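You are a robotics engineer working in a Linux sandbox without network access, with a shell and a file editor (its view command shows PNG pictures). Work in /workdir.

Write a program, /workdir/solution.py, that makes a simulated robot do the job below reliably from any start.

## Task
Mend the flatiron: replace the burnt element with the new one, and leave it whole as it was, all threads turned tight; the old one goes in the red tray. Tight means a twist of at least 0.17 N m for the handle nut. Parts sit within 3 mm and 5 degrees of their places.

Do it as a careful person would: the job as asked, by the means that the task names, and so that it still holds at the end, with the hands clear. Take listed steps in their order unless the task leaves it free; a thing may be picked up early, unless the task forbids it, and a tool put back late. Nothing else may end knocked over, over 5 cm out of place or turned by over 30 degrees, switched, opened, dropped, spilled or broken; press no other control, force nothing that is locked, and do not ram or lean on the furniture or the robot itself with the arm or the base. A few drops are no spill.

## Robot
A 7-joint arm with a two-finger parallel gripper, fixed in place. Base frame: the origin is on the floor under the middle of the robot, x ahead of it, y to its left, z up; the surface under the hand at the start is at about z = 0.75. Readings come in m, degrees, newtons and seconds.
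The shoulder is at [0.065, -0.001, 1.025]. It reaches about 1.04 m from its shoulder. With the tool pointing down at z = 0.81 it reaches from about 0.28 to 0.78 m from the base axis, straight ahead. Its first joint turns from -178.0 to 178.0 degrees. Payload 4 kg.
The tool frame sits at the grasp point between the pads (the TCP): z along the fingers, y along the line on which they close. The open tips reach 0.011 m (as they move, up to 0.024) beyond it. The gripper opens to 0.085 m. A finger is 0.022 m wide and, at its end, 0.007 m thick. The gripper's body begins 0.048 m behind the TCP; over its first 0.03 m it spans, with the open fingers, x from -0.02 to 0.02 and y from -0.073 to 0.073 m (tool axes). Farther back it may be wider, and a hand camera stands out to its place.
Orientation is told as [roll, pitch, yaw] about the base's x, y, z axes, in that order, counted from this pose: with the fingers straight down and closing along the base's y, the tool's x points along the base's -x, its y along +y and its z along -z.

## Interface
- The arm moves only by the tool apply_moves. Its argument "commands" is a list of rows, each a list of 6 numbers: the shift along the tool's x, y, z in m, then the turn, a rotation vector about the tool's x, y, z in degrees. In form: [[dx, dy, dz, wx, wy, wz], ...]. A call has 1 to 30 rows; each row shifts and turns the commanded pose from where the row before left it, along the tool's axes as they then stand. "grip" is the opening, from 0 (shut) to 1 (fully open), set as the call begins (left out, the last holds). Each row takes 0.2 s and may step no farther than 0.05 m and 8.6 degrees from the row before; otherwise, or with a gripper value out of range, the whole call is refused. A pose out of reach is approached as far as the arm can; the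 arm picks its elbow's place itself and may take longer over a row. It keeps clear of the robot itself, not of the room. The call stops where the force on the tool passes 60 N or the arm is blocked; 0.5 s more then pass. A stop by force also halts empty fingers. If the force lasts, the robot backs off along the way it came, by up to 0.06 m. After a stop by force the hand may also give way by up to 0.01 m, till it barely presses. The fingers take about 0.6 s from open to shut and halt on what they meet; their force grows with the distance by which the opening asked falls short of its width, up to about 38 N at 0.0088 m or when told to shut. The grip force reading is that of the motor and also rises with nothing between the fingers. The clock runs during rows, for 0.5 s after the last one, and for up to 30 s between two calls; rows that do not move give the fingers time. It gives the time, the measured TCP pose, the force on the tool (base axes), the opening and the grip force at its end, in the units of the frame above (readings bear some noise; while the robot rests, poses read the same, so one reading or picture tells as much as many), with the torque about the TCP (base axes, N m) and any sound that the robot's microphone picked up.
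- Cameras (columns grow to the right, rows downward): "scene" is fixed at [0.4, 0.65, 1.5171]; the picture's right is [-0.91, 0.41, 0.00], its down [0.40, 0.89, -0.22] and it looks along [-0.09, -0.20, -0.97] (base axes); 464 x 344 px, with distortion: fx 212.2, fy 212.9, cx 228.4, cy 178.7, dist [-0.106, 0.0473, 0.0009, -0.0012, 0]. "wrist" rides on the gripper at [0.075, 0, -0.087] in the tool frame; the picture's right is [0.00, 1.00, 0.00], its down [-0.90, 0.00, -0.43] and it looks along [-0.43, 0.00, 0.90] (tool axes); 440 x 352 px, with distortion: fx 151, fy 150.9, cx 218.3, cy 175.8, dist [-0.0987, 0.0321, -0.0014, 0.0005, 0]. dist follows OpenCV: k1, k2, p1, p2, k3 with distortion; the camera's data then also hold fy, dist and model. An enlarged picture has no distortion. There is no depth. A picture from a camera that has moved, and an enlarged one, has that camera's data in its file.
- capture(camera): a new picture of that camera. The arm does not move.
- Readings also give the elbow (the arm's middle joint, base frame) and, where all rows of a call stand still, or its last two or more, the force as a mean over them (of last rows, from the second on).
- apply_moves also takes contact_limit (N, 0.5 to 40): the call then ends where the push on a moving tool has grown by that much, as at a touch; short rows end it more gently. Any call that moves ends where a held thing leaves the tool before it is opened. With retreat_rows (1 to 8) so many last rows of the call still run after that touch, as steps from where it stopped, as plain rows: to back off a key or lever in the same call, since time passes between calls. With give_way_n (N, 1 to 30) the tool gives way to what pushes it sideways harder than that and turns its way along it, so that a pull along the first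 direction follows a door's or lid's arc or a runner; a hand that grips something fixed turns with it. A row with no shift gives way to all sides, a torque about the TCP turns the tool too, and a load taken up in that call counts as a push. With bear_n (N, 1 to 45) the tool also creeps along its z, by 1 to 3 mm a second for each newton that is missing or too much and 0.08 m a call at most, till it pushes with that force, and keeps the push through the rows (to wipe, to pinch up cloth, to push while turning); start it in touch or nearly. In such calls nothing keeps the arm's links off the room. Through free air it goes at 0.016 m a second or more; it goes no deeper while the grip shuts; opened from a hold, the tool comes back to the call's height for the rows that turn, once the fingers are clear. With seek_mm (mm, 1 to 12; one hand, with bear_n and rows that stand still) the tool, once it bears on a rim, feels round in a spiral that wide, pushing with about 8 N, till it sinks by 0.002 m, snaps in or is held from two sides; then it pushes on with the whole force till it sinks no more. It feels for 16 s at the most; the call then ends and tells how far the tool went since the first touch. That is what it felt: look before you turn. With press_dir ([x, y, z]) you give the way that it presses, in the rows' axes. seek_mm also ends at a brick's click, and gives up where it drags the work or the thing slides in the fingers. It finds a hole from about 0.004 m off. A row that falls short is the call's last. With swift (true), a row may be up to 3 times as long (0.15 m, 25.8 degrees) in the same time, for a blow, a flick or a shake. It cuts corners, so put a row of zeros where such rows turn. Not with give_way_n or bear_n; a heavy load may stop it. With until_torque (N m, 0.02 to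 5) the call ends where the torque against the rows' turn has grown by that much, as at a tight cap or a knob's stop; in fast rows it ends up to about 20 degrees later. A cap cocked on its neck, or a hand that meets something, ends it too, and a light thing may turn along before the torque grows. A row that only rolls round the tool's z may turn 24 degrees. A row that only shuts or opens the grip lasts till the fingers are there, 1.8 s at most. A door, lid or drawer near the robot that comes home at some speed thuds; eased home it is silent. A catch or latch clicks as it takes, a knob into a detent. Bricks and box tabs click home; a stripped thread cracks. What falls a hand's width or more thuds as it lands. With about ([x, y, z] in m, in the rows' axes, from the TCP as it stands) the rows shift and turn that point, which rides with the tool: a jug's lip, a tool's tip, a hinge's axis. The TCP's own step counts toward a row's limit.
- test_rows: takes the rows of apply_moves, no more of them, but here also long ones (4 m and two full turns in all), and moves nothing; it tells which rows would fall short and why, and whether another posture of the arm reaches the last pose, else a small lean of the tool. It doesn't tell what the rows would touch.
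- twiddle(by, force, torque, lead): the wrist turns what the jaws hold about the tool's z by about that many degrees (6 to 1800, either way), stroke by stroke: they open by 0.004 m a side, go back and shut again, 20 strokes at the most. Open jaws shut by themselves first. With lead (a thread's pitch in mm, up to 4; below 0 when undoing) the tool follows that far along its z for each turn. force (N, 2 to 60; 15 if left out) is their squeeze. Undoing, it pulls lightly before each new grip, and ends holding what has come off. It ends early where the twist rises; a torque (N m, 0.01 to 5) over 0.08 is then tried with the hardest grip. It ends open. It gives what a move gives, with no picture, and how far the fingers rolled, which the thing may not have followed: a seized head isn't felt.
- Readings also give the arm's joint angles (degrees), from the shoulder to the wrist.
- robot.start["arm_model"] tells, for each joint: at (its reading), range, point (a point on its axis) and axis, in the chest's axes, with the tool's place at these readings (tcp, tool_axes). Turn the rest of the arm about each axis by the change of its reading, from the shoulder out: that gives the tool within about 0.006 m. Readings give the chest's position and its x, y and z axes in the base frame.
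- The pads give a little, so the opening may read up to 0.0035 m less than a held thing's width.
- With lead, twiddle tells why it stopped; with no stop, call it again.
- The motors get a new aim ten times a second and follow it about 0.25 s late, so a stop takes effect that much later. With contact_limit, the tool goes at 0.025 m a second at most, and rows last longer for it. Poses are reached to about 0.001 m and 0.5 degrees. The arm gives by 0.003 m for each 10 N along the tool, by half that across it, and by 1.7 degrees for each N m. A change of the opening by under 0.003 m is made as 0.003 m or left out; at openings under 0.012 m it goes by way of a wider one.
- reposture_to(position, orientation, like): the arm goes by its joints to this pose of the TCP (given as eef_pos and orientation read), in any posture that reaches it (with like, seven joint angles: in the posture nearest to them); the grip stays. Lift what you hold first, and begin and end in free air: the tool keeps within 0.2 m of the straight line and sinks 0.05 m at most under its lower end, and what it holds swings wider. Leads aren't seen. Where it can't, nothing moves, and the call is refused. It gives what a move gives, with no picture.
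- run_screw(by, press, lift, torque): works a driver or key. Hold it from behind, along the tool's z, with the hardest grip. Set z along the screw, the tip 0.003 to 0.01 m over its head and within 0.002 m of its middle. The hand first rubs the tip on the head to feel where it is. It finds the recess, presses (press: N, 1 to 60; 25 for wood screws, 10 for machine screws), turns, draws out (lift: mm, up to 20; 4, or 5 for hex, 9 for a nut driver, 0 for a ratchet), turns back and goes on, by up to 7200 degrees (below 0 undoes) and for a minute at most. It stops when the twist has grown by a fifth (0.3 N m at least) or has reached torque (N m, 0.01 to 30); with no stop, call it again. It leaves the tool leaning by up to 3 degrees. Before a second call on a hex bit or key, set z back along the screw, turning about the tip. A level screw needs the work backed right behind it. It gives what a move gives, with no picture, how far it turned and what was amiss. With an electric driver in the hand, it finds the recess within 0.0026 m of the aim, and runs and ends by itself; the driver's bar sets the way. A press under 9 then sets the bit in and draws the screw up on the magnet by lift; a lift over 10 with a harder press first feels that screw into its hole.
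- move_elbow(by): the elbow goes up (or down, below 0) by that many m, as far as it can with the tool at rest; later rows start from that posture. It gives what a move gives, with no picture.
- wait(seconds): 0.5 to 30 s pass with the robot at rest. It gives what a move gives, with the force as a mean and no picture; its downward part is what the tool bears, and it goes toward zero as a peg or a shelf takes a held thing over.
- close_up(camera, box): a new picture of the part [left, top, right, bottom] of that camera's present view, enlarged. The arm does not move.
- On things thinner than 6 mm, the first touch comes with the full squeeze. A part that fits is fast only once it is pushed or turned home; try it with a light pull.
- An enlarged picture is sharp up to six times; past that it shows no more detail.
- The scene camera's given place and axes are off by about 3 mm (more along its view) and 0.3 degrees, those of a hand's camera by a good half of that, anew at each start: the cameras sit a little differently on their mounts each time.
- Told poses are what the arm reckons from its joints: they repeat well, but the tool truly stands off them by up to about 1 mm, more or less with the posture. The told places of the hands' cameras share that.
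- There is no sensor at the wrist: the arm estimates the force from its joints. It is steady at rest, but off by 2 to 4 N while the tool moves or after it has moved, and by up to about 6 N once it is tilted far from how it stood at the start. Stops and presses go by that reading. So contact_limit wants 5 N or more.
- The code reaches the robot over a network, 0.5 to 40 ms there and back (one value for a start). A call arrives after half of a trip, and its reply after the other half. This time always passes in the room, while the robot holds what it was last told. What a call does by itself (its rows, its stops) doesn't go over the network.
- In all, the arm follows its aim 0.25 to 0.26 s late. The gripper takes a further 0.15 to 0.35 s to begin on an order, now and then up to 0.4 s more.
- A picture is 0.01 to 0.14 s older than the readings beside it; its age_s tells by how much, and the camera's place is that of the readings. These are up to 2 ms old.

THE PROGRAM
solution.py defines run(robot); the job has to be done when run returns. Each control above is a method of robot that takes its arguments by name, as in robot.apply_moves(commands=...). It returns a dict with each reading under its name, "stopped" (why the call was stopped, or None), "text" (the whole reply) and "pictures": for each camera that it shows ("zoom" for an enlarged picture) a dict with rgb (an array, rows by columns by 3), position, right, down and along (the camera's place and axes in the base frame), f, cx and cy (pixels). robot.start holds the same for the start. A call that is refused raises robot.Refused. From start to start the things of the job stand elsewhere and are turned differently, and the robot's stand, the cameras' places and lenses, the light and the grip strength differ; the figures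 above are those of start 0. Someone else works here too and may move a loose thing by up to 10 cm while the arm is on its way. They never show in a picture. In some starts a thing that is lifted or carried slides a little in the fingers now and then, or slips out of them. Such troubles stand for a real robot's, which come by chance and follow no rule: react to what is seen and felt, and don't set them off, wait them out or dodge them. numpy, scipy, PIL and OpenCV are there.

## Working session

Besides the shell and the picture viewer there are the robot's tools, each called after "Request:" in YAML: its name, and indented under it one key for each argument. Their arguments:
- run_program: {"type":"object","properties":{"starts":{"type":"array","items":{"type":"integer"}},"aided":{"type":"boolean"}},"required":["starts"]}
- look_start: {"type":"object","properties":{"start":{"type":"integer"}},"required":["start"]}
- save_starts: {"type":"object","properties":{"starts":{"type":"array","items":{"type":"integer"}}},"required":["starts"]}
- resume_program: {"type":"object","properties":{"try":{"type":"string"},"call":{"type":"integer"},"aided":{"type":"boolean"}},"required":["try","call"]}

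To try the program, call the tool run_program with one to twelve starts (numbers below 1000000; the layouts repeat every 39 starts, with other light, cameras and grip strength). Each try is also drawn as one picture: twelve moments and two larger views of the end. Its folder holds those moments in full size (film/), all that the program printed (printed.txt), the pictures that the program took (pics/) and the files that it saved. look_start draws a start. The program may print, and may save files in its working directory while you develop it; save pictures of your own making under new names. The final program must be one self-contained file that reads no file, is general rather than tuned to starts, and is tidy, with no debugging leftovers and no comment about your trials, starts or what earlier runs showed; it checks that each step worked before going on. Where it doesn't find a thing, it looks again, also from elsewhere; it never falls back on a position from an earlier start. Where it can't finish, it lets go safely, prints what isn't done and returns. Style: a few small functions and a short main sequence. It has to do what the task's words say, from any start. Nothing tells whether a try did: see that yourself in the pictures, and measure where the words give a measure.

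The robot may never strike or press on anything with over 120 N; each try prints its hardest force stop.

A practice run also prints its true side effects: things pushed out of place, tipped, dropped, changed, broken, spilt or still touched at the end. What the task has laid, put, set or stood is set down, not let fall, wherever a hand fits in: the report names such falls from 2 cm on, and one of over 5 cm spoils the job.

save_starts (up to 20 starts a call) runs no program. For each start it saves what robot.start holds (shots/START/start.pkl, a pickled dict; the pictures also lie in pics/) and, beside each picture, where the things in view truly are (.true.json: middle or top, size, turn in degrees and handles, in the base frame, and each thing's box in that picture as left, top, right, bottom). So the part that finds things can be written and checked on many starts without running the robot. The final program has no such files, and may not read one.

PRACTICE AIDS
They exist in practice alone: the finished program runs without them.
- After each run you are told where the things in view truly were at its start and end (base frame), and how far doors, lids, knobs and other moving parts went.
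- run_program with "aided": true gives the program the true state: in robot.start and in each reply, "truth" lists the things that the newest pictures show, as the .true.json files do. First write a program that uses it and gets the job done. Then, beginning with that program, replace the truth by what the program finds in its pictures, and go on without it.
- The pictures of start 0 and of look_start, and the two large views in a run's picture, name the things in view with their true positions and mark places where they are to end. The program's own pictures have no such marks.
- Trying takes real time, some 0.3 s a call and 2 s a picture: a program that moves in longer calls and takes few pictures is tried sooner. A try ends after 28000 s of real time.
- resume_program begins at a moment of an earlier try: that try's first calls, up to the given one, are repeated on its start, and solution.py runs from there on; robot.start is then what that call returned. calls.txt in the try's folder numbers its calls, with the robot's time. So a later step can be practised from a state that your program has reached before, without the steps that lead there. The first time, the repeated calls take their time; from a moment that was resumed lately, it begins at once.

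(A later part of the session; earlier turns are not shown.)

View /workdir/runs/018_start59/film.png

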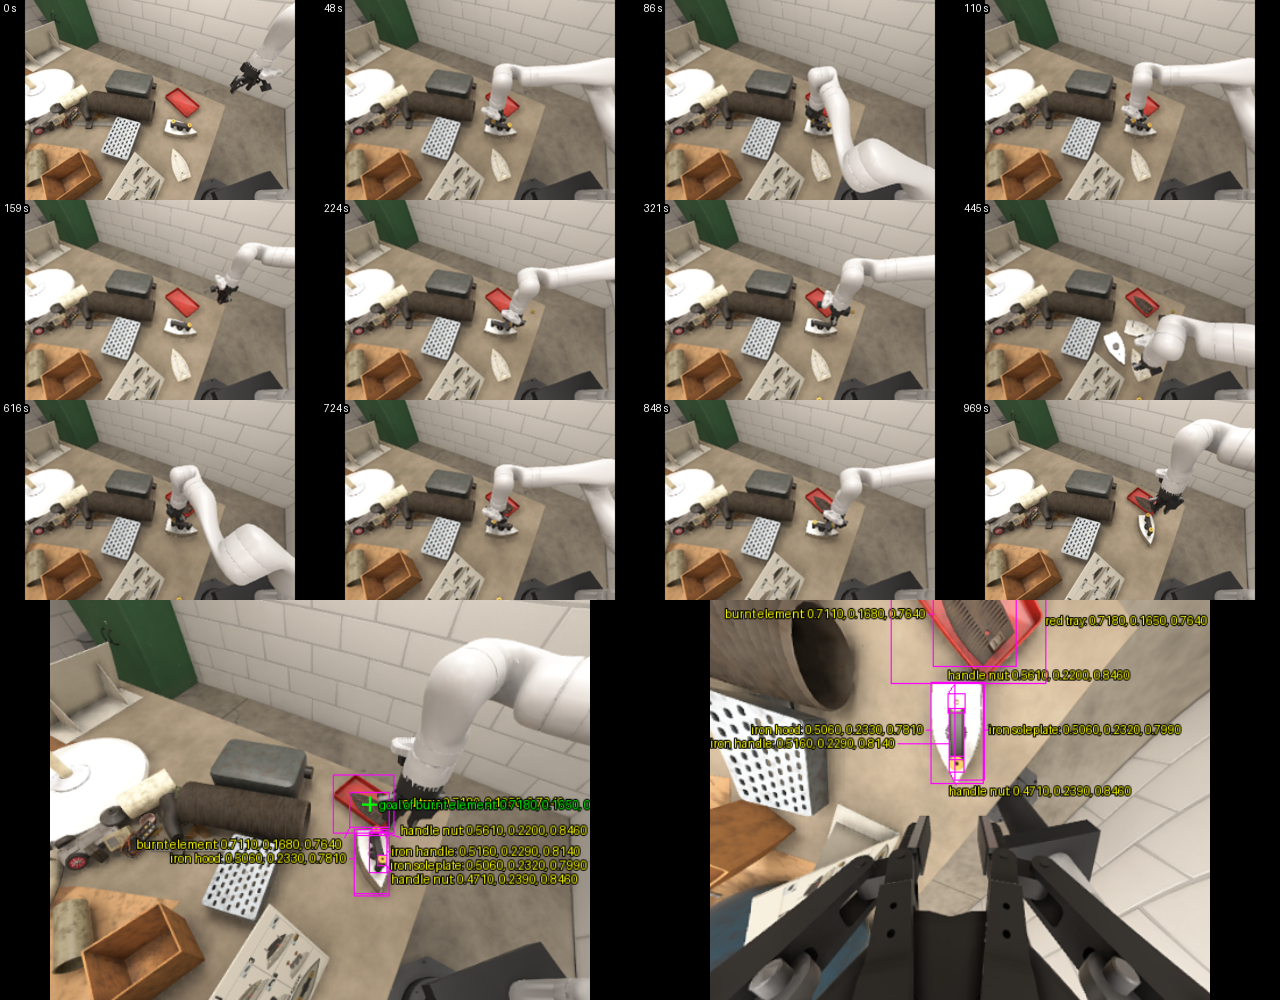

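```bash
cd /workdir && grep -l twiddle runs/*/calls.txt; for s in 39 40 47; do echo == $s; tail -n 7 runs/018_start$s/moves.txt | cut -c1-330; grep -n "fit\|hold" runs/018_start$s/log.txt | tail -n 3 | cut -c1-160; done; echo == 44; grep -n "PINCHED\|hold\|MISHAP" runs/018_start44/log.txt | cut -c1-150 | tail -n 12; echo; grep -h "PINCHED" runs/018_start*/log.txt | awk '{print $6}' | sort | uniq -c | head -20
```

```text
runs/006_start12/calls.txt
runs/007_start12/calls.txt
runs/008_start12/calls.txt
runs/009_start12/calls.txt
runs/010_start12/calls.txt
runs/011_start12/calls.txt
runs/012_start12/calls.txt
runs/013_start12/calls.txt
runs/014_start12/calls.txt
== 39
404.3 #264 apply_moves n30 {} p[0.3953, 0.3196, 0.9101] o[0.0, 0.0, 42.6] F[0.5, 0.0, -0.2] M[-0.05, 0.01, 0.28] w0.0277 q3 -59.1 q7 145.1  
#265 close_up {'camera': 'wrist', 'box': [119, 44, 317, 202]}
406.1 #266 apply_moves n4 {'grip': 0.488235294117647} p[0.4278, 0.3492, 0.9103] o[0.1, 0.3, 42.5] F[0.7, 0.2, 0.5] M[-0.21, 0.15, -0.02] w0.0417 q3 -57.1 q7 147.7  
407.3 #267 apply_moves n3 {} p[0.4266, 0.3493, 0.8161] o[0.0, 0.2, 42.5] F[0.7, -0.8, 0.3] M[-0.06, 0.29, 0.03] w0.0417 q3 -51.6 q7 142.6  
409.0 #268 apply_moves n6 {'contact_limit': 8} p[0.4273, 0.3491, 0.7903] o[0.1, 0.2, 42.5] F[1.0, 0.1, 2.8] M[-0.03, 0.07, 0.08] w0.0417 q3 -49.8 q7 141.3  
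410.9 #269 apply_moves n1 {'grip': 0.0} p[0.4274, 0.349, 0.7903] o[0.1, 0.3, 42.5] F[0.9, 0.2, 2.8] M[-0.03, 0.08, 0.07] w0.026 q3 -49.8 q7 141.3  
413.1 #270 apply_moves n19 {'contact_limit': 12} p[0.4274, 0.3488, 0.8358] o[0.1, 0.2, 42.5] F[0.4, 0.0, -0.2] M[-0.22, 0.28, -0.04] w0.0 q3 -52.7 q7 143.8 stopped in row 10: the held thing left the tool; the commanded pose is now the measured one 
83: 397.6 #263      fit ['FLAT'] score 0.75 moved -0.8 -1.3 -0.2 -0.0 0.0 -0.2 (0.5079 0.4298 0.7498 y-170.2 t0.0) 
85: 404.3 #265      fit ['FLAT'] score 0.85 moved 0.8 0.3 -0.3 -0.0 -0.0 -0.1 (0.3735 0.2996 0.7496 y-137.6 t0.0) 
86: 404.3 #265      fit ['SNUG'] score 0.58 moved -0.2 -0.0 0.0 -0.0 -0.0 0.0 (0.3737 0.2998 0.7496 y-137.5 t0.0) 
== 40
340.0 #211 apply_moves n16 {} p[0.5003, 0.2721, 0.9089] o[-0.1, -0.2, -134.0] F[-0.8, 1.1, -0.7] M[-0.24, 0.12, 0.14] w0.0384 q3 1.1 q7 15.0  
#212 close_up {'camera': 'wrist', 'box': [119, 39, 319, 199]}
341.5 #213 apply_moves n4 {'grip': 0.47058823529411764} p[0.5361, 0.3073, 0.91] o[0.0, 0.0, -134.5] F[-0.2, 0.5, 1.3] M[-0.08, 0.09, 0.06] w0.0384 q3 1.2 q7 13.4  
342.4 #214 apply_moves n1 {} p[0.5354, 0.3077, 0.8726] o[0.0, 0.0, -134.5] F[1.1, 1.6, -0.9] M[-0.38, 0.33, 0.02] w0.0384 q3 1.0 q7 13.3  
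344.1 #215 apply_moves n6 {'contact_limit': 8} p[0.5358, 0.308, 0.847] o[0.0, 0.0, -134.5] F[1.2, 0.8, 0.1] M[-0.23, 0.29, 0.09] w0.0384 q3 0.9 q7 13.3  
345.4 #216 apply_moves n1 {'grip': 0.0} p[0.5358, 0.308, 0.8471] o[0.0, 0.1, -134.5] F[1.5, 0.6, 0.3] M[-0.26, 0.35, 0.11] w0.024 q3 0.9 q7 13.3  
347.1 #217 apply_moves n13 {'contact_limit': 12} p[0.5358, 0.3079, 0.8779] o[0.0, 0.1, -134.5] F[1.0, 0.0, -1.4] M[-0.11, 0.1, -0.05] w0.0 q3 0.9 q7 13.2 stopped in row 7: the held thing left the tool; the commanded pose is now the measured one 
53: 323.2 #201      fit ['FLAT'] score 0.22 moved 1.2 1.4 -0.0 0.0 -0.0 0.2 (0.5338 0.3129 0.7496 y-138.5 t0.0) 
55: 340.0 #212      fit ['FLAT'] score 0.88 moved 1.4 0.3 -0.3 0.0 -0.0 0.0 (0.5358 0.3078 0.7497 y-134.2 t0.0) 
56: 340.0 #212      fit ['SNUG'] score 0.68 moved 0.2 0.3 0.0 -0.0 0.0 -0.2 (0.5358 0.3075 0.7497 y-134.4 t0.0) 
== 47
37.3 #16 apply_moves n12 {} p[0.4938, 0.4247, 0.9106] o[0.0, 0.2, -133.0] F[1.5, 0.0, -1.0] M[0.19, 0.16, -0.13] w0.0852 q3 12.1 q7 8.3  
#17 close_up {'camera': 'wrist', 'box': [122, 42, 317, 199]}
39.4 #18 apply_moves n4 {'grip': 0.47058823529411764} p[0.5288, 0.462, 0.9097] o[0.0, 0.1, -133.0] F[-1.2, 0.6, 0.1] M[-0.02, -0.23, 0.01] w0.0396 q3 11.9 q7 6.8  
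40.1 #19 apply_moves n1 {} p[0.5282, 0.463, 0.873] o[0.0, 0.4, -132.9] F[1.1, 0.5, 0.1] M[0.2, 0.18, -0.11] w0.0396 q3 11.4 q7 7.1  
41.8 #20 apply_moves n6 {'contact_limit': 8} p[0.529, 0.4608, 0.8428] o[-0.1, -0.5, -133.5] F[1.0, 0.8, -0.1] M[0.03, 0.18, -0.07] w0.0396 q3 11.2 q7 6.9  
43.0 #21 apply_moves n1 {'grip': 0.0} p[0.5283, 0.4613, 0.8431] o[-0.1, -0.5, -133.3] F[-0.2, 2.5, 0.6] M[-0.23, 0.45, -0.12] w0.024 q3 11.2 q7 7.0  
43.7 #22 apply_moves n1 {} p[0.5275, 0.4585, 0.8432] o[-0.2, -0.8, -133.3] F[-0.9, 0.9, -13.8] M[0.29, 0.04, -0.03] w0.024 q3 11.0 q7 7.1  
7:  33.9 #15      fit ['FLAT'] score 0.84 moved -1.0 0.2 0.1 -0.0 -0.0 0.0 (0.5296 0.4614 0.7479 y-133.0 t0.0) 
8:  33.9 #15      fit ['FLAT'] score 0.85 moved 0.4 -0.8 -0.0 -0.0 -0.1 0.0 (0.5287 0.4617 0.7479 y-133.0 t0.1) mount -0.5 -0.3 -0.3 0.1 -0.0 -0.0
10:  37.3 #17      fit ['FLAT'] score 0.89 moved 0.1 -1.1 -0.1 -0.1 -0.1 -0.1 (0.5287 0.4620 0.7478 y-133.1 t0.2) 
== 44
87: 395.4 #252      fit ['PINCHED'] score 0.75 moved 0.1 0.0 0.0 0.0 0.1 0.1 (0.6519 0.3230 0.8680 y49.0 t0.0) 
88: 395.4 #252   hold burnt element 0.6 -0.1 0.3 0.1 -0.4 -0.3 0.026
93: 413.8 #267      fit ['PINCHED'] score 0.88 moved -0.7 -0.1 -1.5 -0.2 0.1 -0.3 (0.2834 0.5381 0.8666 y62.0 t0.0) 
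94: 413.8 #267   hold new element -0.7 -0.1 -1.5 -0.2 0.1 -0.3 0.026
98: 421.6 #271      fit ['PINCHED'] score 0.90 moved -0.2 0.0 0.1 -0.3 -0.2 -0.1 (0.4943 0.4341 0.8659 y-123.6 t0.3) 
99: 421.6 #271   hold new element -0.9 -0.0 -1.3 -0.5 -0.1 -0.3 0.026
105: 446.3 #288      fit ['PINCHED'] score 0.62 moved -0.4 0.3 0.1 0.1 -0.6 0.4 (0.4882 0.2550 0.8680 y130.6 t0.6) 
106: 446.3 #288   hold pressure plate -0.4 0.3 0.1 0.1 -0.6 0.4 0.0139
110: 451.9 #292      fit ['PINCHED'] score 0.53 moved -0.3 -0.3 -1.6 -0.2 0.1 -0.4 (0.4942 0.4346 0.8668 y-123.4 t0.0) 
111: 451.9 #292 MISHAP ("can't make out the pressure plate in the fingers",) [('iron soleplate', [0.489, 0.424, 0.799], -123.0, 0), ('pressure plate',
125:    bench.check_hold()
129:  File "solution.py", line 732, in check_hold

      1 0.53
      1 0.56
      1 0.58
      2 0.61
      4 0.62
      3 0.65
      2 0.66
      6 0.68
      2 0.69
      3 0.70
      4 0.71
      6 0.73
      2 0.74
      3 0.75
      3 0.76
      5 0.77
      5 0.78
      4 0.79
      2 0.80
      3 0.81
```

```bash
cd /workdir && grep -A200 "SCREW_ON rear" runs/018_start41/log.txt | cut -c1-150 | grep -v "^ *[0-9.]* #[0-9]* *Mz.* 0.036" | head -80
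```

```text
 551.1 #365 SCREW_ON rear nut rear nut real 750
 555.6 #367      Mz 0.12 0.0248 z 0.8696 F [-2.3, -1.4, -4.6]
 561.8 #371      fit ['ON_STUD'] score 0.59 moved -0.1 -0.3 0.1 -0.0 -0.0 0.0 (0.3969 0.3562 0.8428 y-33.2 t0.2) 
 567.9 #375      Mz -0.03 0.0244 z 0.8695 F [0.8, 1.8, -1.7]
 570.4 #377      Mz -0.06 0.0372 z 0.8703 F [0.7, 0.8, 0.6]
 573.5 #379      fit ['ON_STUD'] score 0.60 moved 0.2 -0.2 0.1 -0.0 -0.0 -0.0 (0.3969 0.3559 0.8424 y-33.2 t0.0) 
 579.6 #383      Mz 0.06 0.0244 z 0.8689 F [-0.2, 2.7, -1.0]
 584.9 #387      fit ['ON_STUD'] score 0.45 moved 0.0 -0.1 0.1 0.0 -0.0 -0.0 (0.3968 0.3557 0.8419 y-33.4 t0.0) 
 590.2 #390      Mz -0.03 0.0248 z 0.8682 F [-1.2, -0.3, -1.0]
 596.2 #394      fit ['ON_STUD'] score 0.54 moved 0.1 -0.8 0.1 -0.0 -0.0 -0.0 (0.3964 0.3550 0.8415 y-33.5 t0.0) 
 603.9 #398      Mz -0.06 0.0244 z 0.8684 F [0.1, -0.4, -0.2]
 610.0 #402      fit ['ON_STUD'] score 0.61 moved 0.2 -0.2 0.1 -0.0 -0.0 0.0 (0.3965 0.3547 0.8410 y-33.4 t0.0) 
 616.3 #406      Mz 0.01 0.0248 z 0.8671 F [1.9, 0.6, -0.6]
 621.6 #410      fit ['ON_STUD'] score 0.54 moved -0.6 -0.1 0.1 -0.0 -0.0 0.0 (0.3960 0.3550 0.8406 y-33.5 t0.0) 
 627.0 #413      Mz -0.16 0.0248 z 0.8673 F [-1.3, -0.5, -0.2]
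 632.3 #417      fit ['ON_STUD'] score 0.61 moved -0.3 -0.3 0.1 -0.0 -0.0 -0.0 (0.3955 0.3549 0.8401 y-33.4 t0.0) 
 639.6 #421      Mz -0.13 0.0239 z 0.8674 F [1.0, 0.4, -1.0]
 645.0 #425      fit ['ON_STUD'] score 0.62 moved 0.3 0.3 0.1 0.0 -0.0 0.0 (0.3959 0.3549 0.8397 y-33.4 t0.0) 
 651.0 #429      Mz -0.04 0.0248 z 0.8664 F [0.1, -1.0, -0.4]
 656.3 #433      fit ['ON_STUD'] score 0.56 moved -0.5 -0.3 0.1 0.0 -0.0 -0.0 (0.3953 0.3550 0.8393 y-33.4 t0.0) 
 662.5 #437      Mz -0.12 0.0248 z 0.8657 F [0.4, -0.4, 0.1]
 668.0 #441      fit ['ON_STUD'] score 0.60 moved 0.1 -0.2 0.1 -0.0 -0.0 -0.0 (0.3953 0.3547 0.8388 y-33.3 t0.0) 
 675.9 #444      Mz 0.04 0.0239 z 0.8661 F [1.1, 0.9, -1.4]
 681.3 #448      fit ['ON_STUD'] score 0.63 moved -0.2 0.0 0.1 -0.0 -0.0 0.0 (0.3951 0.3549 0.8383 y-33.4 t0.0) 
   !! 685.5 #451 apply_moves n10 {'until_torque': 0.5} p[0.3952, 0.3545, 0.8647] o[-0.1, 0.0, -105.3] F[2.3, 0.4, -0.8] M[-0.05, 0.22, 0.03] w0.0239 q
 686.9 #452      Mz 0.09 0.0239 z 0.8647 F [1.8, 0.3, -0.6]
 690.7 #456      fit ['ON_STUD'] score 0.62 moved -0.4 0.0 0.1 -0.0 -0.0 0.0 (0.3947 0.3552 0.8383 y-33.4 t0.0) 
 698.1 #460      Mz 0.13 0.0244 z 0.8635 F [-0.3, 3.5, -2.7]
 704.4 #465      fit ['FLAT'] score 0.05 moved 1.6 -0.4 0.0 -0.0 0.0 -1.4 (0.3500 0.3679 0.7496 y166.0 t0.0) 
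 718.1 #474   search iron (0.3772 0.4046 0.7488 y107.8 t0.1)
 726.1 #476      fit ['FLAT'] score 0.87 moved -0.6 0.4 -0.2 -0.2 -0.1 0.2 (0.3770 0.4039 0.7498 y107.9 t0.2) 
 726.1 #476      fit ['SNUG'] score 0.65 moved -0.1 0.4 -0.0 -0.0 -0.0 0.3 (0.3766 0.4037 0.7498 y108.2 t0.2) 
 726.1 #476 PICK_UP front nut None real 1049
 730.6 #478      fit ['FLAT'] score 0.73 moved -0.2 -0.1 -0.2 -0.0 0.0 0.2 (0.4659 0.1087 0.7495 y-129.8 t0.0) 
 738.7 #484      fit ['PINCHED'] score 0.78 moved -1.3 0.3 1.1 0.0 -0.0 -0.0 (0.4669 0.1095 0.8688 y-130.1 t0.7) 
 738.7 #484   hold front nut -1.3 0.3 1.1 0.0 -0.0 -0.0 0.0244
 738.7 #484 PUT_ON front nut real 1063
 742.5 #486      fit ['FLAT'] score 0.83 moved 0.1 -0.5 -0.4 -0.1 -0.1 -0.2 (0.3770 0.4039 0.7493 y108.0 t0.2) 
 742.5 #486      fit ['SNUG'] score 0.68 moved -0.6 0.2 0.0 -0.0 -0.0 0.1 (0.3770 0.4033 0.7493 y108.1 t0.2) 
 743.7 #488      fit ['PINCHED'] score 0.77 moved 0.3 0.2 -0.2 0.1 -0.5 0.0 (0.3628 0.4462 0.8687 y-23.8 t0.8) 
 743.7 #488   hold front nut -1.0 0.4 0.9 0.1 -0.5 0.0 0.0244
 747.4 #492   lowered: over 0.6 [1.7, -0.2, 0.1] True
 747.4 #492 SCREW_ON front nut front nut real 1082
 752.1 #494      Mz -0.13 0.0244 z 0.8713 F [0.3, 2.1, -4.8]
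 758.6 #498      fit ['ON_STUD'] score 0.61 moved -0.9 0.2 0.1 0.0 -0.0 -0.0 (0.3622 0.4473 0.8441 y-24.2 t0.6) 
 764.7 #502      Mz 0.01 0.0248 z 0.8713 F [1.2, -0.5, 0.4]
 770.1 #506      fit ['ON_STUD'] score 0.76 moved -0.5 -0.0 0.1 0.0 -0.0 -0.0 (0.3617 0.4474 0.8437 y-24.1 t0.0) 
 777.1 #510      Mz -0.03 0.0248 z 0.8706 F [4.1, -3.7, -1.0]
 783.4 #514      fit ['ON_STUD'] score 0.72 moved -0.5 -0.2 0.1 -0.0 -0.0 -0.0 (0.3612 0.4475 0.8433 y-24.0 t0.0) 
 789.5 #518      Mz -0.02 0.0244 z 0.8695 F [4.9, -1.2, 0.0]
 795.0 #522      fit ['ON_STUD'] score 0.70 moved -1.6 -1.5 0.1 0.0 -0.0 0.0 (0.3591 0.4467 0.8427 y-23.6 t0.0) 
 801.1 #526      Mz -0.05 0.0248 z 0.8696 F [3.4, -1.5, 0.9]
 806.6 #530      fit ['ON_STUD'] score 0.79 moved -0.6 0.0 0.1 0.0 -0.0 -0.0 (0.3586 0.4470 0.8423 y-23.7 t0.0) 
 812.7 #534      Mz -0.15 0.0248 z 0.8687 F [3.4, -3.8, -0.3]
 819.1 #538      fit ['ON_STUD'] score 0.84 moved -0.7 -0.5 0.1 0.0 0.0 0.0 (0.3577 0.4468 0.8419 y-23.8 t0.0) 
 825.6 #542      Mz -0.01 0.0239 z 0.8692 F [3.6, -2.9, -1.2]
 831.5 #546      fit ['ON_STUD'] score 0.77 moved -0.6 -0.1 0.1 0.0 -0.0 0.0 (0.3571 0.4470 0.8414 y-23.6 t0.0) 
 837.8 #550      Mz 0.1 0.0248 z 0.8675 F [2.6, -3.6, -1.2]
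 844.6 #554      fit ['ON_STUD'] score 0.77 moved -1.3 -0.1 0.0 0.0 0.0 0.0 (0.3559 0.4474 0.8409 y-23.7 t0.0) 
 851.6 #558      Mz -0.19 0.0248 z 0.868 F [5.0, -5.6, -1.0]
 858.6 #562      fit ['ON_STUD'] score 0.80 moved -2.2 1.3 0.1 0.0 -0.0 0.0 (0.3544 0.4495 0.8404 y-23.4 t0.0) 
 865.5 #566      Mz -0.11 0.0244 z 0.867 F [0.6, 0.9, -1.7]
 870.8 #570      fit ['ON_STUD'] score 0.83 moved -0.3 -0.1 0.1 0.0 0.0 -0.0 (0.3541 0.4495 0.8398 y-23.1 t0.0) 
 879.3 #574      Mz 0.01 0.0248 z 0.8665 F [4.1, -1.4, -0.4]
 884.7 #578      fit ['ON_STUD'] score 0.78 moved 0.2 0.4 0.1 0.0 -0.0 0.0 (0.3544 0.4498 0.8394 y-23.2 t0.0) 
   !! 888.4 #581 apply_moves n10 {'until_torque': 0.5} p[0.3549, 0.4506, 0.8662] o[-0.1, 0.2, -74.8] F[2.0, -1.0, 0.0] M[0.12, 0.25, -0.03] w0.0239 q3
 889.7 #582      Mz 0.06 0.0239 z 0.8662 F [2.2, -2.6, 0.5]
 893.5 #586      fit ['ON_STUD'] score 0.72 moved -0.0 0.1 0.0 0.0 -0.0 0.0 (0.3544 0.4499 0.8392 y-23.2 t0.0) 
 901.6 #590      Mz -0.13 0.0244 z 0.8669 F [1.0, 2.6, 2.1]
 908.1 #594      fit ['ON_STUD'] score 0.84 moved 0.2 0.4 0.1 0.0 -0.0 0.0 (0.3548 0.4502 0.8388 y-23.0 t0.0) 
 916.3 #598      Mz -0.12 0.0248 z 0.8664 F [1.1, 4.8, 0.7]
 921.6 #602      fit ['ON_STUD'] score 0.68 moved 0.2 0.3 0.1 0.0 -0.0 -0.0 (0.3550 0.4503 0.8383 y-23.1 t0.0) 
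 928.7 #606      Mz 0.05 0.0248 z 0.8633 F [-0.9, -0.2, 0.9]
 934.0 #610      fit ['ON_STUD'] score 0.68 moved 1.5 -0.9 0.1 0.0 -0.0 0.0 (0.3560 0.4489 0.8379 y-23.2 t0.0) 
 940.6 #614      Mz 0.01 0.0244 z 0.8633 F [2.2, -2.0, -0.2]
 946.9 #618      fit ['ON_STUD'] score 0.17 moved -0.2 -0.5 -0.0 0.0 0.0 -0.0 (0.3556 0.4485 0.8373 y-23.1 t0.0) 
 946.9 #618 MISHAP ("the front nut isn't between the jaws",) [('iron soleplate', [0.333, 0.423, 0.799], 37.0, 0), ('iron hood', [0.333, 0.422, 0.781],
Traceback (most recent call last):
  File "solution.py", line 1028, in run
    try: _run(_Robot(robot))
```

```bash
cd /workdir && for r in 006 007 008 009 010 011 012 013 014; do echo == $r; grep twiddle runs/${r}_start12/calls.txt | cut -c1-200; done; head -c 5000 runs/006_start12/printed.txt
```

```text
== 006
5 76.0 s twiddle
8 146.3 s twiddle
11 214.4 s twiddle
27 299.7 s twiddle
30 370.6 s twiddle
33 438.5 s twiddle
== 007
5 76.0 s twiddle
8 146.3 s twiddle
11 214.4 s twiddle
27 299.7 s twiddle
30 370.6 s twiddle
33 438.5 s twiddle
== 008
5 76.0 s twiddle
8 146.3 s twiddle
11 214.4 s twiddle
27 299.7 s twiddle
30 370.6 s twiddle
33 438.5 s twiddle
== 009
5 76.0 s twiddle
8 146.3 s twiddle
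11 214.4 s twiddle
27 299.7 s twiddle
30 370.6 s twiddle
33 438.5 s twiddle
== 010
5 76.0 s twiddle
8 146.3 s twiddle
11 214.4 s twiddle
27 299.7 s twiddle
30 370.6 s twiddle
33 438.5 s twiddle
== 011
5 76.0 s twiddle
8 146.3 s twiddle
11 214.4 s twiddle
27 299.7 s twiddle
30 370.6 s twiddle
33 438.5 s twiddle
== 012
5 76.0 s twiddle
8 146.3 s twiddle
11 214.4 s twiddle
27 299.7 s twiddle
30 370.6 s twiddle
33 438.5 s twiddle
== 013
5 76.0 s twiddle
8 146.3 s twiddle
11 214.4 s twiddle
27 299.7 s twiddle
30 370.6 s twiddle
33 438.5 s twiddle
288 861.9 s twiddle
== 014
5 76.0 s twiddle
8 146.3 s twiddle
11 214.4 s twiddle
27 299.7 s twiddle
30 370.6 s twiddle
33 438.5 s twiddle
378 925.9 s twiddle
## above | clock: 3.9 | eef_pos: [0.4859, 0.4438, 0.8903] | orientation: [0.1, 0.0, 7.0] | force: [0.7, -0.6, -0.6] | wrist_torque: [0.15, 0.05, -0.03] | opening: 0.0424 | finger_force: 0.0 | joint angles: [48.7, 48.9, 6.0, 60.0, -4.8, 71.3, 143.7] | joints allow a turn about the tool's z of: [350.0, -50.0]
## at | clock: 5.5 | eef_pos: [0.4844, 0.444, 0.8652] | orientation: [0.1, 0.0, 6.9] | force: [0.3, -0.9, -0.2] | wrist_torque: [0.14, 0.02, 0.01] | opening: 0.0424 | finger_force: 0.1 | joint angles: [48.7, 50.1, 5.5, 62.3, -4.6, 67.7, 143.6] | joints allow a turn about the tool's z of: [350.0, -60.0]
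## tw | clock: 76.0 | eef_pos: [0.4852, 0.4446, 0.8698] | orientation: [0.5, -0.2, 47.2] | force: [-0.1, -1.0, -0.8] | mean force: [-0.09, -0.89, -0.95] | wrist_torque: [0.19, 0.09, -0.15] | opening: 0.0375 | finger_force: 0.2 | joint angles: [30.8, 55.0, -36.2, 60.7, 29.9, 72.5, 163.8] | fingers rolled: -760.0 | strokes: 5
   T {'name': 'iron soleplate', 'centre': [0.429, 0.438, 0.799], 'size': [0.2, 0.104, 0.098], 'yaw': -173.0, 'tilt': 0, 'foot_top_z': [0.75, 0.847]}
   T {'name': 'handle nut', 'centre': [0.485, 0.444, 0.848], 'size': [0.025, 0.025, 0.014], 'yaw': -134.0, 'tilt': 0, 'foot_top_z': [0.841, 0.855]}
   T {'name': 'handle nut', 'centre': [0.394, 0.434, 0.846], 'size': [0.025, 0.025, 0.014], 'yaw': -173.0, 'tilt': 0, 'foot_top_z': [0.839, 0.853]}
## tw | clock: 146.3 | eef_pos: [0.4853, 0.4448, 0.872] | orientation: [0.0, -0.1, 46.8] | force: [0.0, -0.9, -2.2] | mean force: [0.08, -0.9, -2.16] | wrist_torque: [-0.05, 0.01, -0.15] | opening: 0.0375 | finger_force: 0.0 | joint angles: [29.2, 56.4, -42.0, 60.3, 35.4, 74.6, 160.5] | fingers rolled: -720.0 | strokes: 5
   T {'name': 'iron soleplate', 'centre': [0.429, 0.438, 0.799], 'size': [0.2, 0.104, 0.098], 'yaw': -173.0, 'tilt': 0, 'foot_top_z': [0.75, 0.847]}
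   T {'name': 'handle nut', 'centre': [0.485, 0.444, 0.85], 'size': [0.025, 0.025, 0.014], 'yaw': -135.0, 'tilt': 0, 'foot_top_z': [0.843, 0.857]}
   T {'name': 'handle nut', 'centre': [0.394, 0.434, 0.846], 'size': [0.025, 0.025, 0.014], 'yaw': -173.0, 'tilt': 0, 'foot_top_z': [0.839, 0.853]}
## tw | clock: 214.4 | eef_pos: [0.4854, 0.4439, 0.881] | orientation: [0.4, -0.8, 46.4] | force: [0.0, -0.7, -2.9] | wrist_torque: [0.13, 0.08, -0.2] | opening: 0.0248 | finger_force: 42.8 | joint angles: [28.0, 56.0, -44.2, 60.8, 36.5, 74.9, 159.5] | fingers rolled: -720.0 | strokes: 5 | stopped: it has come off its thread and is still held
   T {'name': 'iron soleplate', 'centre': [0.429, 0.438, 0.799], 'size': [0.2, 0.104, 0.098], 'yaw': -173.0, 'tilt': 0, 'foot_top_z': [0.75, 0.847]}
   T {'name': 'handle nut', 'centre': [0.486, 0.444, 0.857], 'size': [0.025, 0.025, 0.014], 'yaw': -136.0, 'tilt': 0, 'foot_top_z': [0.85, 0.864]}
   T {'name': 'handle nut', 'centre': [0.394, 0.434, 0.846], 'size': [0.025, 0.025, 0.014], 'yaw': -173.0, 'tilt': 0, 'foot_top_z': [0.839, 0.853]}
## lift | clock: 215.9 | eef_pos: [0.4852, 0.4443, 0.9211] | orientation: [0.4, -0.7, 46.4] | force: [-0.4, -0.7, -4.0] | wrist_torque: [0.16, -0.06, -0.21] | opening: 0.0248 | finger_force: 43.1 | joint angles: [28.5, 53.9, -45.0, 57.0, 35.2, 80.1, 161.0] | joints allow a turn about the tool's z of: [360.0, -20.0]
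## put | clock: 220.2 | eef_pos: [0.3299, 0.3302, 0.7804] | orientation: [0.2, 0.1, 7.3] | force: [-1.1, 0.2, 0.4] | wrist_torque: [-0.03, -0.1, -0.06] | opening: 0.0248 | finger_force: 42.4 | joint angles: [29.0, 43.0, -32.0, 109.1, 35.4, 38.0, 104.5] | joints allow a turn about the tool's z of: [360.0, -100.0] | stopped in row 2: the force on the tool changed by as much as was asked; the commanded pose now lies on the row's line, as far along as the tool got
## above | clock: 226.1 | eef_pos: [0.3943, 0.4346, 0.8909] | orientation: [-0.4, 0.1, 6.8] | force: [-0.7, 0.0, 0.3] | wrist_torque: [0.13, -0.06, -0.17] | opening: 0.0429 | finger_force: 0.1 | joint angles: [32.5, 46.2, -38.6, 76.4, 29.3, 67.7, 113.3] | joints allow a turn about the tool's z of: [350.0, -80.0]
## at | clock: 227.7 | eef_pos: [0.3936, 0.4336, 0.8656] | orientation: [-0.3, 0.1, 6.9] | force: [1.1, 0.2, -0.4] | wrist_torque: [0.12, 0.26, -0.08] | opening: 0.0429 | finger_force: 0.0 | joint angles: [32.6, 47.7, -37.8, 78.6, 30.4, 64.2, 112.3] | joints allow a turn about the tool's z of: [350.0, -80.0]
## tw | clock: 299.7 | eef_pos: [0.3941, 0.4346, 0.869] | orientation: [0.2, 0.2, 66.8] | force: [0.6, -1.5, -1.4] | mean force: [0.6, -1.58, -1.4] | wrist_torque: [0.35, 0.12, -0.16] | opening: 0.0375 | finger_force: 0.0 | joint angles: [25.8, 53.5, -54.2, 77.9, 43.5, 70.5, 163.8] | fingers rolled: -780.0 | strokes: 5
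   T {'name': 'iron soleplate', 'centre': [0.429, 0.438, 0.799], 'size': [0.2, 0.104, 0.098], 'yaw': -173.0, 'tilt': 0, 'foot_top_z': [0.75, 0.847]}
   T {'name': 'handle nut', 'centre': [0.33, 0.33, 0.757], 'size': [0.025, 0.025, 0.014], 'yaw': -175.0, 'tilt': 0, 'foot_top_z': [0.75, 0.764]}
   T {'name': 'handle nut', 'centre': 
```

```bash
cd /workdir && for r in 007 008 009 010 ; do echo == $r; head -c 2500 runs/${r}_start12/printed.txt; done; cat base.py
```

```text
== 007
Traceback (most recent call last):
  File "solution.py", line 51, in run
    views(a, c, 7, 'handle')
    ~~~~~^^^^^^^^^^^^^^^^^^^
  File "solution.py", line 44, in views
    out.append((p['pictures']['wrist'], p['truth'], p['eef_pos'], p['orientation']))
                                                    ~^^^^^^^^^^^
KeyError: 'eef_pos'
== 008
## at | clock: 468.4 | eef_pos: [0.4404, 0.4393, 0.847] | orientation: [0.3, 0.1, 6.9] | force: [0.4, -0.9, 0.3] | wrist_torque: [0.19, 0.25, -0.06] | opening: 0.0429 | finger_force: 0.1 | joint angles: [19.4, 75.2, -87.2, 71.1, 74.9, 91.9, 96.4] | joints allow a turn about the tool's z of: [350.0, -80.0]
## grip | clock: 470.5 | eef_pos: [0.4404, 0.4394, 0.8474] | orientation: [0.3, 0.1, 6.9] | force: [0.3, -0.9, 0.4] | mean force: [0.31, -0.81, 0.34] | wrist_torque: [0.18, 0.24, -0.06] | opening: 0.024 | finger_force: 42.7 | joint angles: [19.5, 75.1, -87.2, 71.1, 74.9, 91.9, 96.4] | joints allow a turn about the tool's z of: [350.0, -80.0]
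## lift | clock: 472.6 | eef_pos: [0.4398, 0.4398, 0.9276] | orientation: [0.3, 0.1, 6.9] | force: [-0.3, -0.6, -4.0] | wrist_torque: [0.09, 0.04, -0.18] | opening: 0.024 | finger_force: 43.0 | joint angles: [21.0, 68.6, -89.6, 64.8, 70.1, 98.3, 99.7] | joints allow a turn about the tool's z of: [340.0, -70.0]
   T {'name': 'iron soleplate', 'centre': [0.429, 0.438, 0.799], 'size': [0.2, 0.104, 0.098], 'yaw': -174.0, 'tilt': 0, 'foot_top_z': [0.75, 0.847]}
   T {'name': 'iron hood', 'centre': [0.43, 0.438, 0.782], 'size': [0.197, 0.102, 0.042], 'yaw': -173.0, 'tilt': 0, 'foot_top_z': [0.761, 0.803]}
   T {'name': 'iron handle', 'centre': [0.44, 0.439, 0.894], 'size': [0.12, 0.024, 0.05], 'yaw': -173.0, 'tilt': 0, 'foot_top_z': [0.869, 0.92]}
## put | clock: 477.3 | eef_pos: [0.2298, 0.4005, 0.8086] | orientation: [0.1, 0.0, -43.2] | force: [0.9, -0.9, 0.5] | wrist_torque: [0.21, 0.2, -0.09] | opening: 0.024 | finger_force: 43.1 | joint angles: [28.9, 55.8, -65.2, 105.7, 59.3, 60.9, 18.0] | joints allow a turn about the tool's z of: [300.0, -170.0] | stopped in row 3: the force on the tool changed by as much as was asked; the commanded pose now lies on the row's line, as far along as the tool got
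   T {'name': 'iron soleplate', 'centre': [0.429, 0.438, 0.799], 'size': [0.2, 0.104, 0.098], 'yaw': -174.0, 'tilt': 0, 'foot_top_z': [0.75, 0.847]}
   T {'name': 'iron hood', 'centre': [0.43, 0.438, 0.782], 'size': [0.197, 0.102, 0.042], 'yaw': -173.0, 'tilt': 0, 'foot_top_z': [0.761, 0.803]}
   T {'name': 'iron handle', 'centre': [0.23, 0.4, 0.775], 'size': [0.12, 0.024, 0.05], 'yaw': 137.0, 'tilt': 0, 'foot_top_z': [0.75, 0.8]}
== 009
## repo | clock: 507.0 | eef_pos: [0.44, 0.4397, 0.9] | orientation: [0.0, -0.1, -172.8] | force: [-0.6, -1.0, -2.4] | wrist_torque: [0.12, -0.06, -0.12] | opening: 0.0853 | finger_force: 0.1 | joint angles: [48.2, 43.8, -1.5, 68.5, 1.1, 67.9, -42.5]
## at | clock: 511.4 | eef_pos: [0.4403, 0.4396, 0.8144] | orientation: [0.1, -0.1, -172.8] | force: [-0.2, -0.3, 1.2] | wrist_torque: [0.14, 0.04, -0.14] | opening: 0.064 | finger_force: 0.0 | joint angles: [48.3, 49.6, -1.4, 74.0, 1.2, 56.6, -42.6] | joints allow a turn about the tool's z of: [170.0, -250.0]
## grip | clock: 513.1 | eef_pos: [0.4404, 0.4398, 0.8145] | orientation: [0.0, -0.1, -172.8] | force: [-0.5, -0.8, 0.9] | mean force: [-0.48, -0.41, 1.01] | wrist_torque: [0.12, -0.04, -0.14] | opening: 0.04 | finger_force: 43.6 | joint angles: [48.3, 49.6, -1.4, 74.0, 1.2, 56.5, -42.6] | joints allow a turn about the tool's z of: [170.0, -250.0]
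## lift | clock: 515.7 | eef_pos: [0.4402, 0.4402, 0.9143] | orientation: [0.0, -0.1, -172.8] | force: [0.5, -1.3, -4.1] | wrist_torque: [0.26, 0.03, -0.17] | opening: 0.04 | finger_force: 42.4 | joint angles: [48.3, 43.1, -1.5, 67.1, 1.0, 69.9, -42.4] | joints allow a turn about the tool's z of: [160.0, -250.0]
   T {'name': 'iron soleplate', 'centre': [0.429, 0.438, 0.799], 'size': [0.2, 0.104, 0.098], 'yaw': -174.0, 'tilt': 0, 'foot_top_z': [0.75, 0.847]}
   T {'name': 'pressure plate', 'centre': [0.428, 0.438, 0.775], 'size': [0.14, 0.076, 0.022], 'yaw': -174.0, 'tilt': 0, 'foot_top_z': [0.764, 0.786]}
   T {'name': 'iron hood', 'centre': [0.43, 0.438, 0.882], 'size': [0.197, 0.102, 0.042], 'yaw': -173.0, 'tilt': 0, 'foot_top_z': [0.86, 0.903]}
   T {'name': 'iron handle', 'centre': [0.23, 0.4, 0.775], 'size': [0.12, 0.024, 0.05], 'yaw': 137.0, 'tilt': 0, 'foot_top_z': [0.75, 0.8]}
## put | clock: 520.7 | eef_pos: [0.1198, 0.5454, 0.8038] | orientation: [-0.1, 0.1, 134.6] | force: [0.5, -0.8, -1.5] | wrist_torque: [0.19, 0.03, -0.09] | opening: 0.04 | finger_force: 42.9 | joint angles: [88.9, 46.7, 9.2, 83.1, -8.5, 50.8, -122.6] | joints allow a turn about the tool's z of: [90.0, -350.0] | stopped in row 3: the force on the tool changed by as much as was asked; the commanded pose now lies on the row's line, as far along as the tool got
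   T {'name': 'iron soleplate', 'centre': [0.429, 0.438, 0.799], 'size': [0.2, 0.104, 0.098], 'yaw': -174.0, 'tilt': 0, 'foot_top_z': [0.75, 0.847]}
   T {'name': 'iron hood', 'centre': [0.113, 0.553, 0.771], 'size': [0.197, == 010
## repo | clock: 540.4 | eef_pos: [0.4399, 0.439, 0.8807] | orientation: [0.0, 0.2, -173.9] | force: [0.5, 0.7, -0.7] | wrist_torque: [-0.02, 0.14, -0.18] | opening: 0.0853 | finger_force: 0.1 | joint angles: [49.0, 44.6, -0.2, 70.6, 0.4, 64.6, -43.2]
## at | clock: 544.5 | eef_pos: [0.4395, 0.4391, 0.7973] | orientation: [0.0, 0.3, -173.9] | force: [-1.0, -0.8, -0.5] | wrist_torque: [0.1, -0.06, 0.01] | opening: 0.0383 | finger_force: 0.0 | joint angles: [49.0, 50.6, -0.2, 75.4, 0.4, 53.8, -43.3] | joints allow a turn about the tool's z of: [170.0, -260.0]
## grip | clock: 546.0 | eef_pos: [0.4394, 0.4391, 0.7973] | orientation: [-0.1, 0.3, -173.9] | force: [-1.8, -0.8, 0.2] | mean force: [-0.96, -0.47, -0.46] | wrist_torque: [0.05, -0.21, 0.05] | opening: 0.014 | finger_force: 43.6 | joint angles: [49.0, 50.6, -0.2, 75.5, 0.4, 53.7, -43.2] | joints allow a turn about the tool's z of: [170.0, -260.0]
## lift | clock: 548.6 | eef_pos: [0.4397, 0.4392, 0.8972] | orientation: [0.0, 0.2, -173.9] | force: [0.0, -0.2, -7.7] | wrist_torque: [0.04, 0.03, -0.27] | opening: 0.014 | finger_force: 42.4 | joint angles: [49.0, 43.6, -0.2, 69.4, 0.3, 66.8, -43.2] | joints allow a turn about the tool's z of: [160.0, -250.0]
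   T {'name': 'iron soleplate', 'centre': [0.429, 0.438, 0.799], 'size': [0.2, 0.104, 0.098], 'yaw': -174.0, 'tilt': 0, 'foot_top_z': [0.75, 0.847]}
   T {'name': 'pressure plate', 'centre': [0.429, 0.437, 0.875], 'size': [0.14, 0.076, 0.022], 'yaw': -174.0, 'tilt': 0, 'foot_top_z': [0.864, 0.886]}
   T {'name': 'burnt element', 'centre': [0.434, 0.438, 0.77], 'size': [0.168, 0.082, 0.02], 'yaw': -174.0, 'tilt': 0, 'foot_top_z': [0.76, 0.78]}
## put | clock: 553.2 | eef_pos: [0.4493, 0.575, 0.7834] | orientation: [-0.1, 0.1, 135.0] | force: [0.2, 1.2, -2.6] | wrist_torque: [-0.29, -0.12, -0.08] | opening: 0.014 | finger_force: 42.9 | joint angles: [58.7, 68.5, 10.5, 37.5, -10.0, 74.5, -97.1] | joints allow a turn about the tool's z of: [80.0, -290.0] | stopped in row 3: the force on the tool changed by as much as was asked; the commanded pose now lies on the row's line, as far along as the tool got
## repo | clock: 574.2 | eef_pos: [0.5127, 0.4462, 0.8898] | orientation: [0.2, 0.0, 6.0] | force: [-1.4, -0.2, -1.4] | wrist_torque: [0.06, -0.14, -0.1] | opening: 0.0516 | finger_force: 0.0 | joint angles: [40.5, 52.7, -10.1, 53.1, 8.1, 74.7, 137.2]
## at | clock: 578.3 | eef_pos: [0.5115, 0.4464, 0.7998] | orientation: [0.1, 0.0, 5.9] | force: [-0.3, -0.import numpy as np, cv2
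from scipy.spatial.transform import Rotation as Rot
R0 = np.diag([-1.0, 1.0, -1.0])
def rot_of(rpy): return Rot.from_euler('xyz', rpy, degrees=True).as_matrix() @ R0
def down(yaw, pitch=0): return Rot.from_euler('z', yaw, degrees=True).as_matrix() @ Rot.from_euler('y', pitch, degrees=True).as_matrix() @ R0
class Arm:
    def __init__(s, robot):
        s.r = robot; s.last = robot.start if 'eef_pos' in robot.start else robot.wait(seconds=0.5)
    @property
    def p(s): return np.array(s.last['eef_pos'])
    @property
    def R(s): return rot_of(s.last['orientation'])
    def rows(s, p, R, step=0.04, ang=8.0):
        p0, Ra = s.p, s.R
        w = Rot.from_matrix(Ra.T @ R).as_rotvec(degrees=True)
        n = int(max(1, np.ceil(np.linalg.norm(p - p0) / step), np.ceil(np.linalg.norm(w) / ang)))
        out = []
        for i in range(n):
            out.append([*(Ra.T @ (p - p0) / n), *(w / n)])
            Ra = Ra @ Rot.from_rotvec(w / n, degrees=True).as_matrix()
        return [[float(x) for x in r] for r in out]
    def go(s, p, R=None, step=0.04, **kw):
        rows = s.rows(np.array(p, float), s.R if R is None else R, step)
        for i in range(0, len(rows), 30):
            s.last = s.r.apply_moves(commands=rows[i:i+30], **kw)
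            if s.last['stopped']: break
        return s.last
def show(tag, r):
    print('##', tag, '|', ' | '.join(l for l in r['text'].split('\n') if not l.startswith(('chest','elbow'))))
def truth(r, *names):
    for t in r.get('truth') or []:
        if not names or any(n in t['name'] for n in names): print('   T', t)
def T(r, name):
    return [t for t in r['truth'] if t['name'] == name]
def V(*a): return np.array(a, float)
def still(n): return [[0.0]*6]*n
import pickle
def repo(a, p, yaw):
    az = np.degrees(np.arctan2(p[1], p[0]-0.06))
    q7 = (180-az+yaw+180)%360-180
    a.last = a.r.reposture_to(position=[float(x) for x in p], orientation=[0,0,float(yaw)], like=[float(az),45,0,70,0,65,float(q7)])
    show('repo', a.last)
def views(a, c, yaw, tag, z=0.89, set_=((0,0.0), (-80,-0.03), (80,-0.03), (35,-0.08))):
    robot = a.r; out = []
    for dy, back in set_:
        R = down(yaw+dy)
        a.go([c[0],c[1],z] + R[:,0]*back*-1, R)
        p = robot.close_up(camera='wrist', box=[110,50,330,226])
        out.append((p['pictures']['zoom'], p.get('truth'), a.p, a.R))
    pickle.dump(out, open(tag+'.pkl','wb'))
def brief(tag, r):
    print('#', tag, 't', r['clock'], r['eef_pos'], r['orientation'], 'F', r['force'], 'M', r['wrist_torque'], 'o', r['opening'], r['finger_force'], 'q', r['joint angles'][2], r['joint angles'][6], r['stopped'] and r['stopped'][:60], r.get('sound',''))
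def U(d): return V(np.cos(np.radians(d)), np.sin(np.radians(d)), 0)
def roll(d):
    n = int(np.ceil(abs(d)/24)); return [[0,0,0,0,0,d/n]]*n
```

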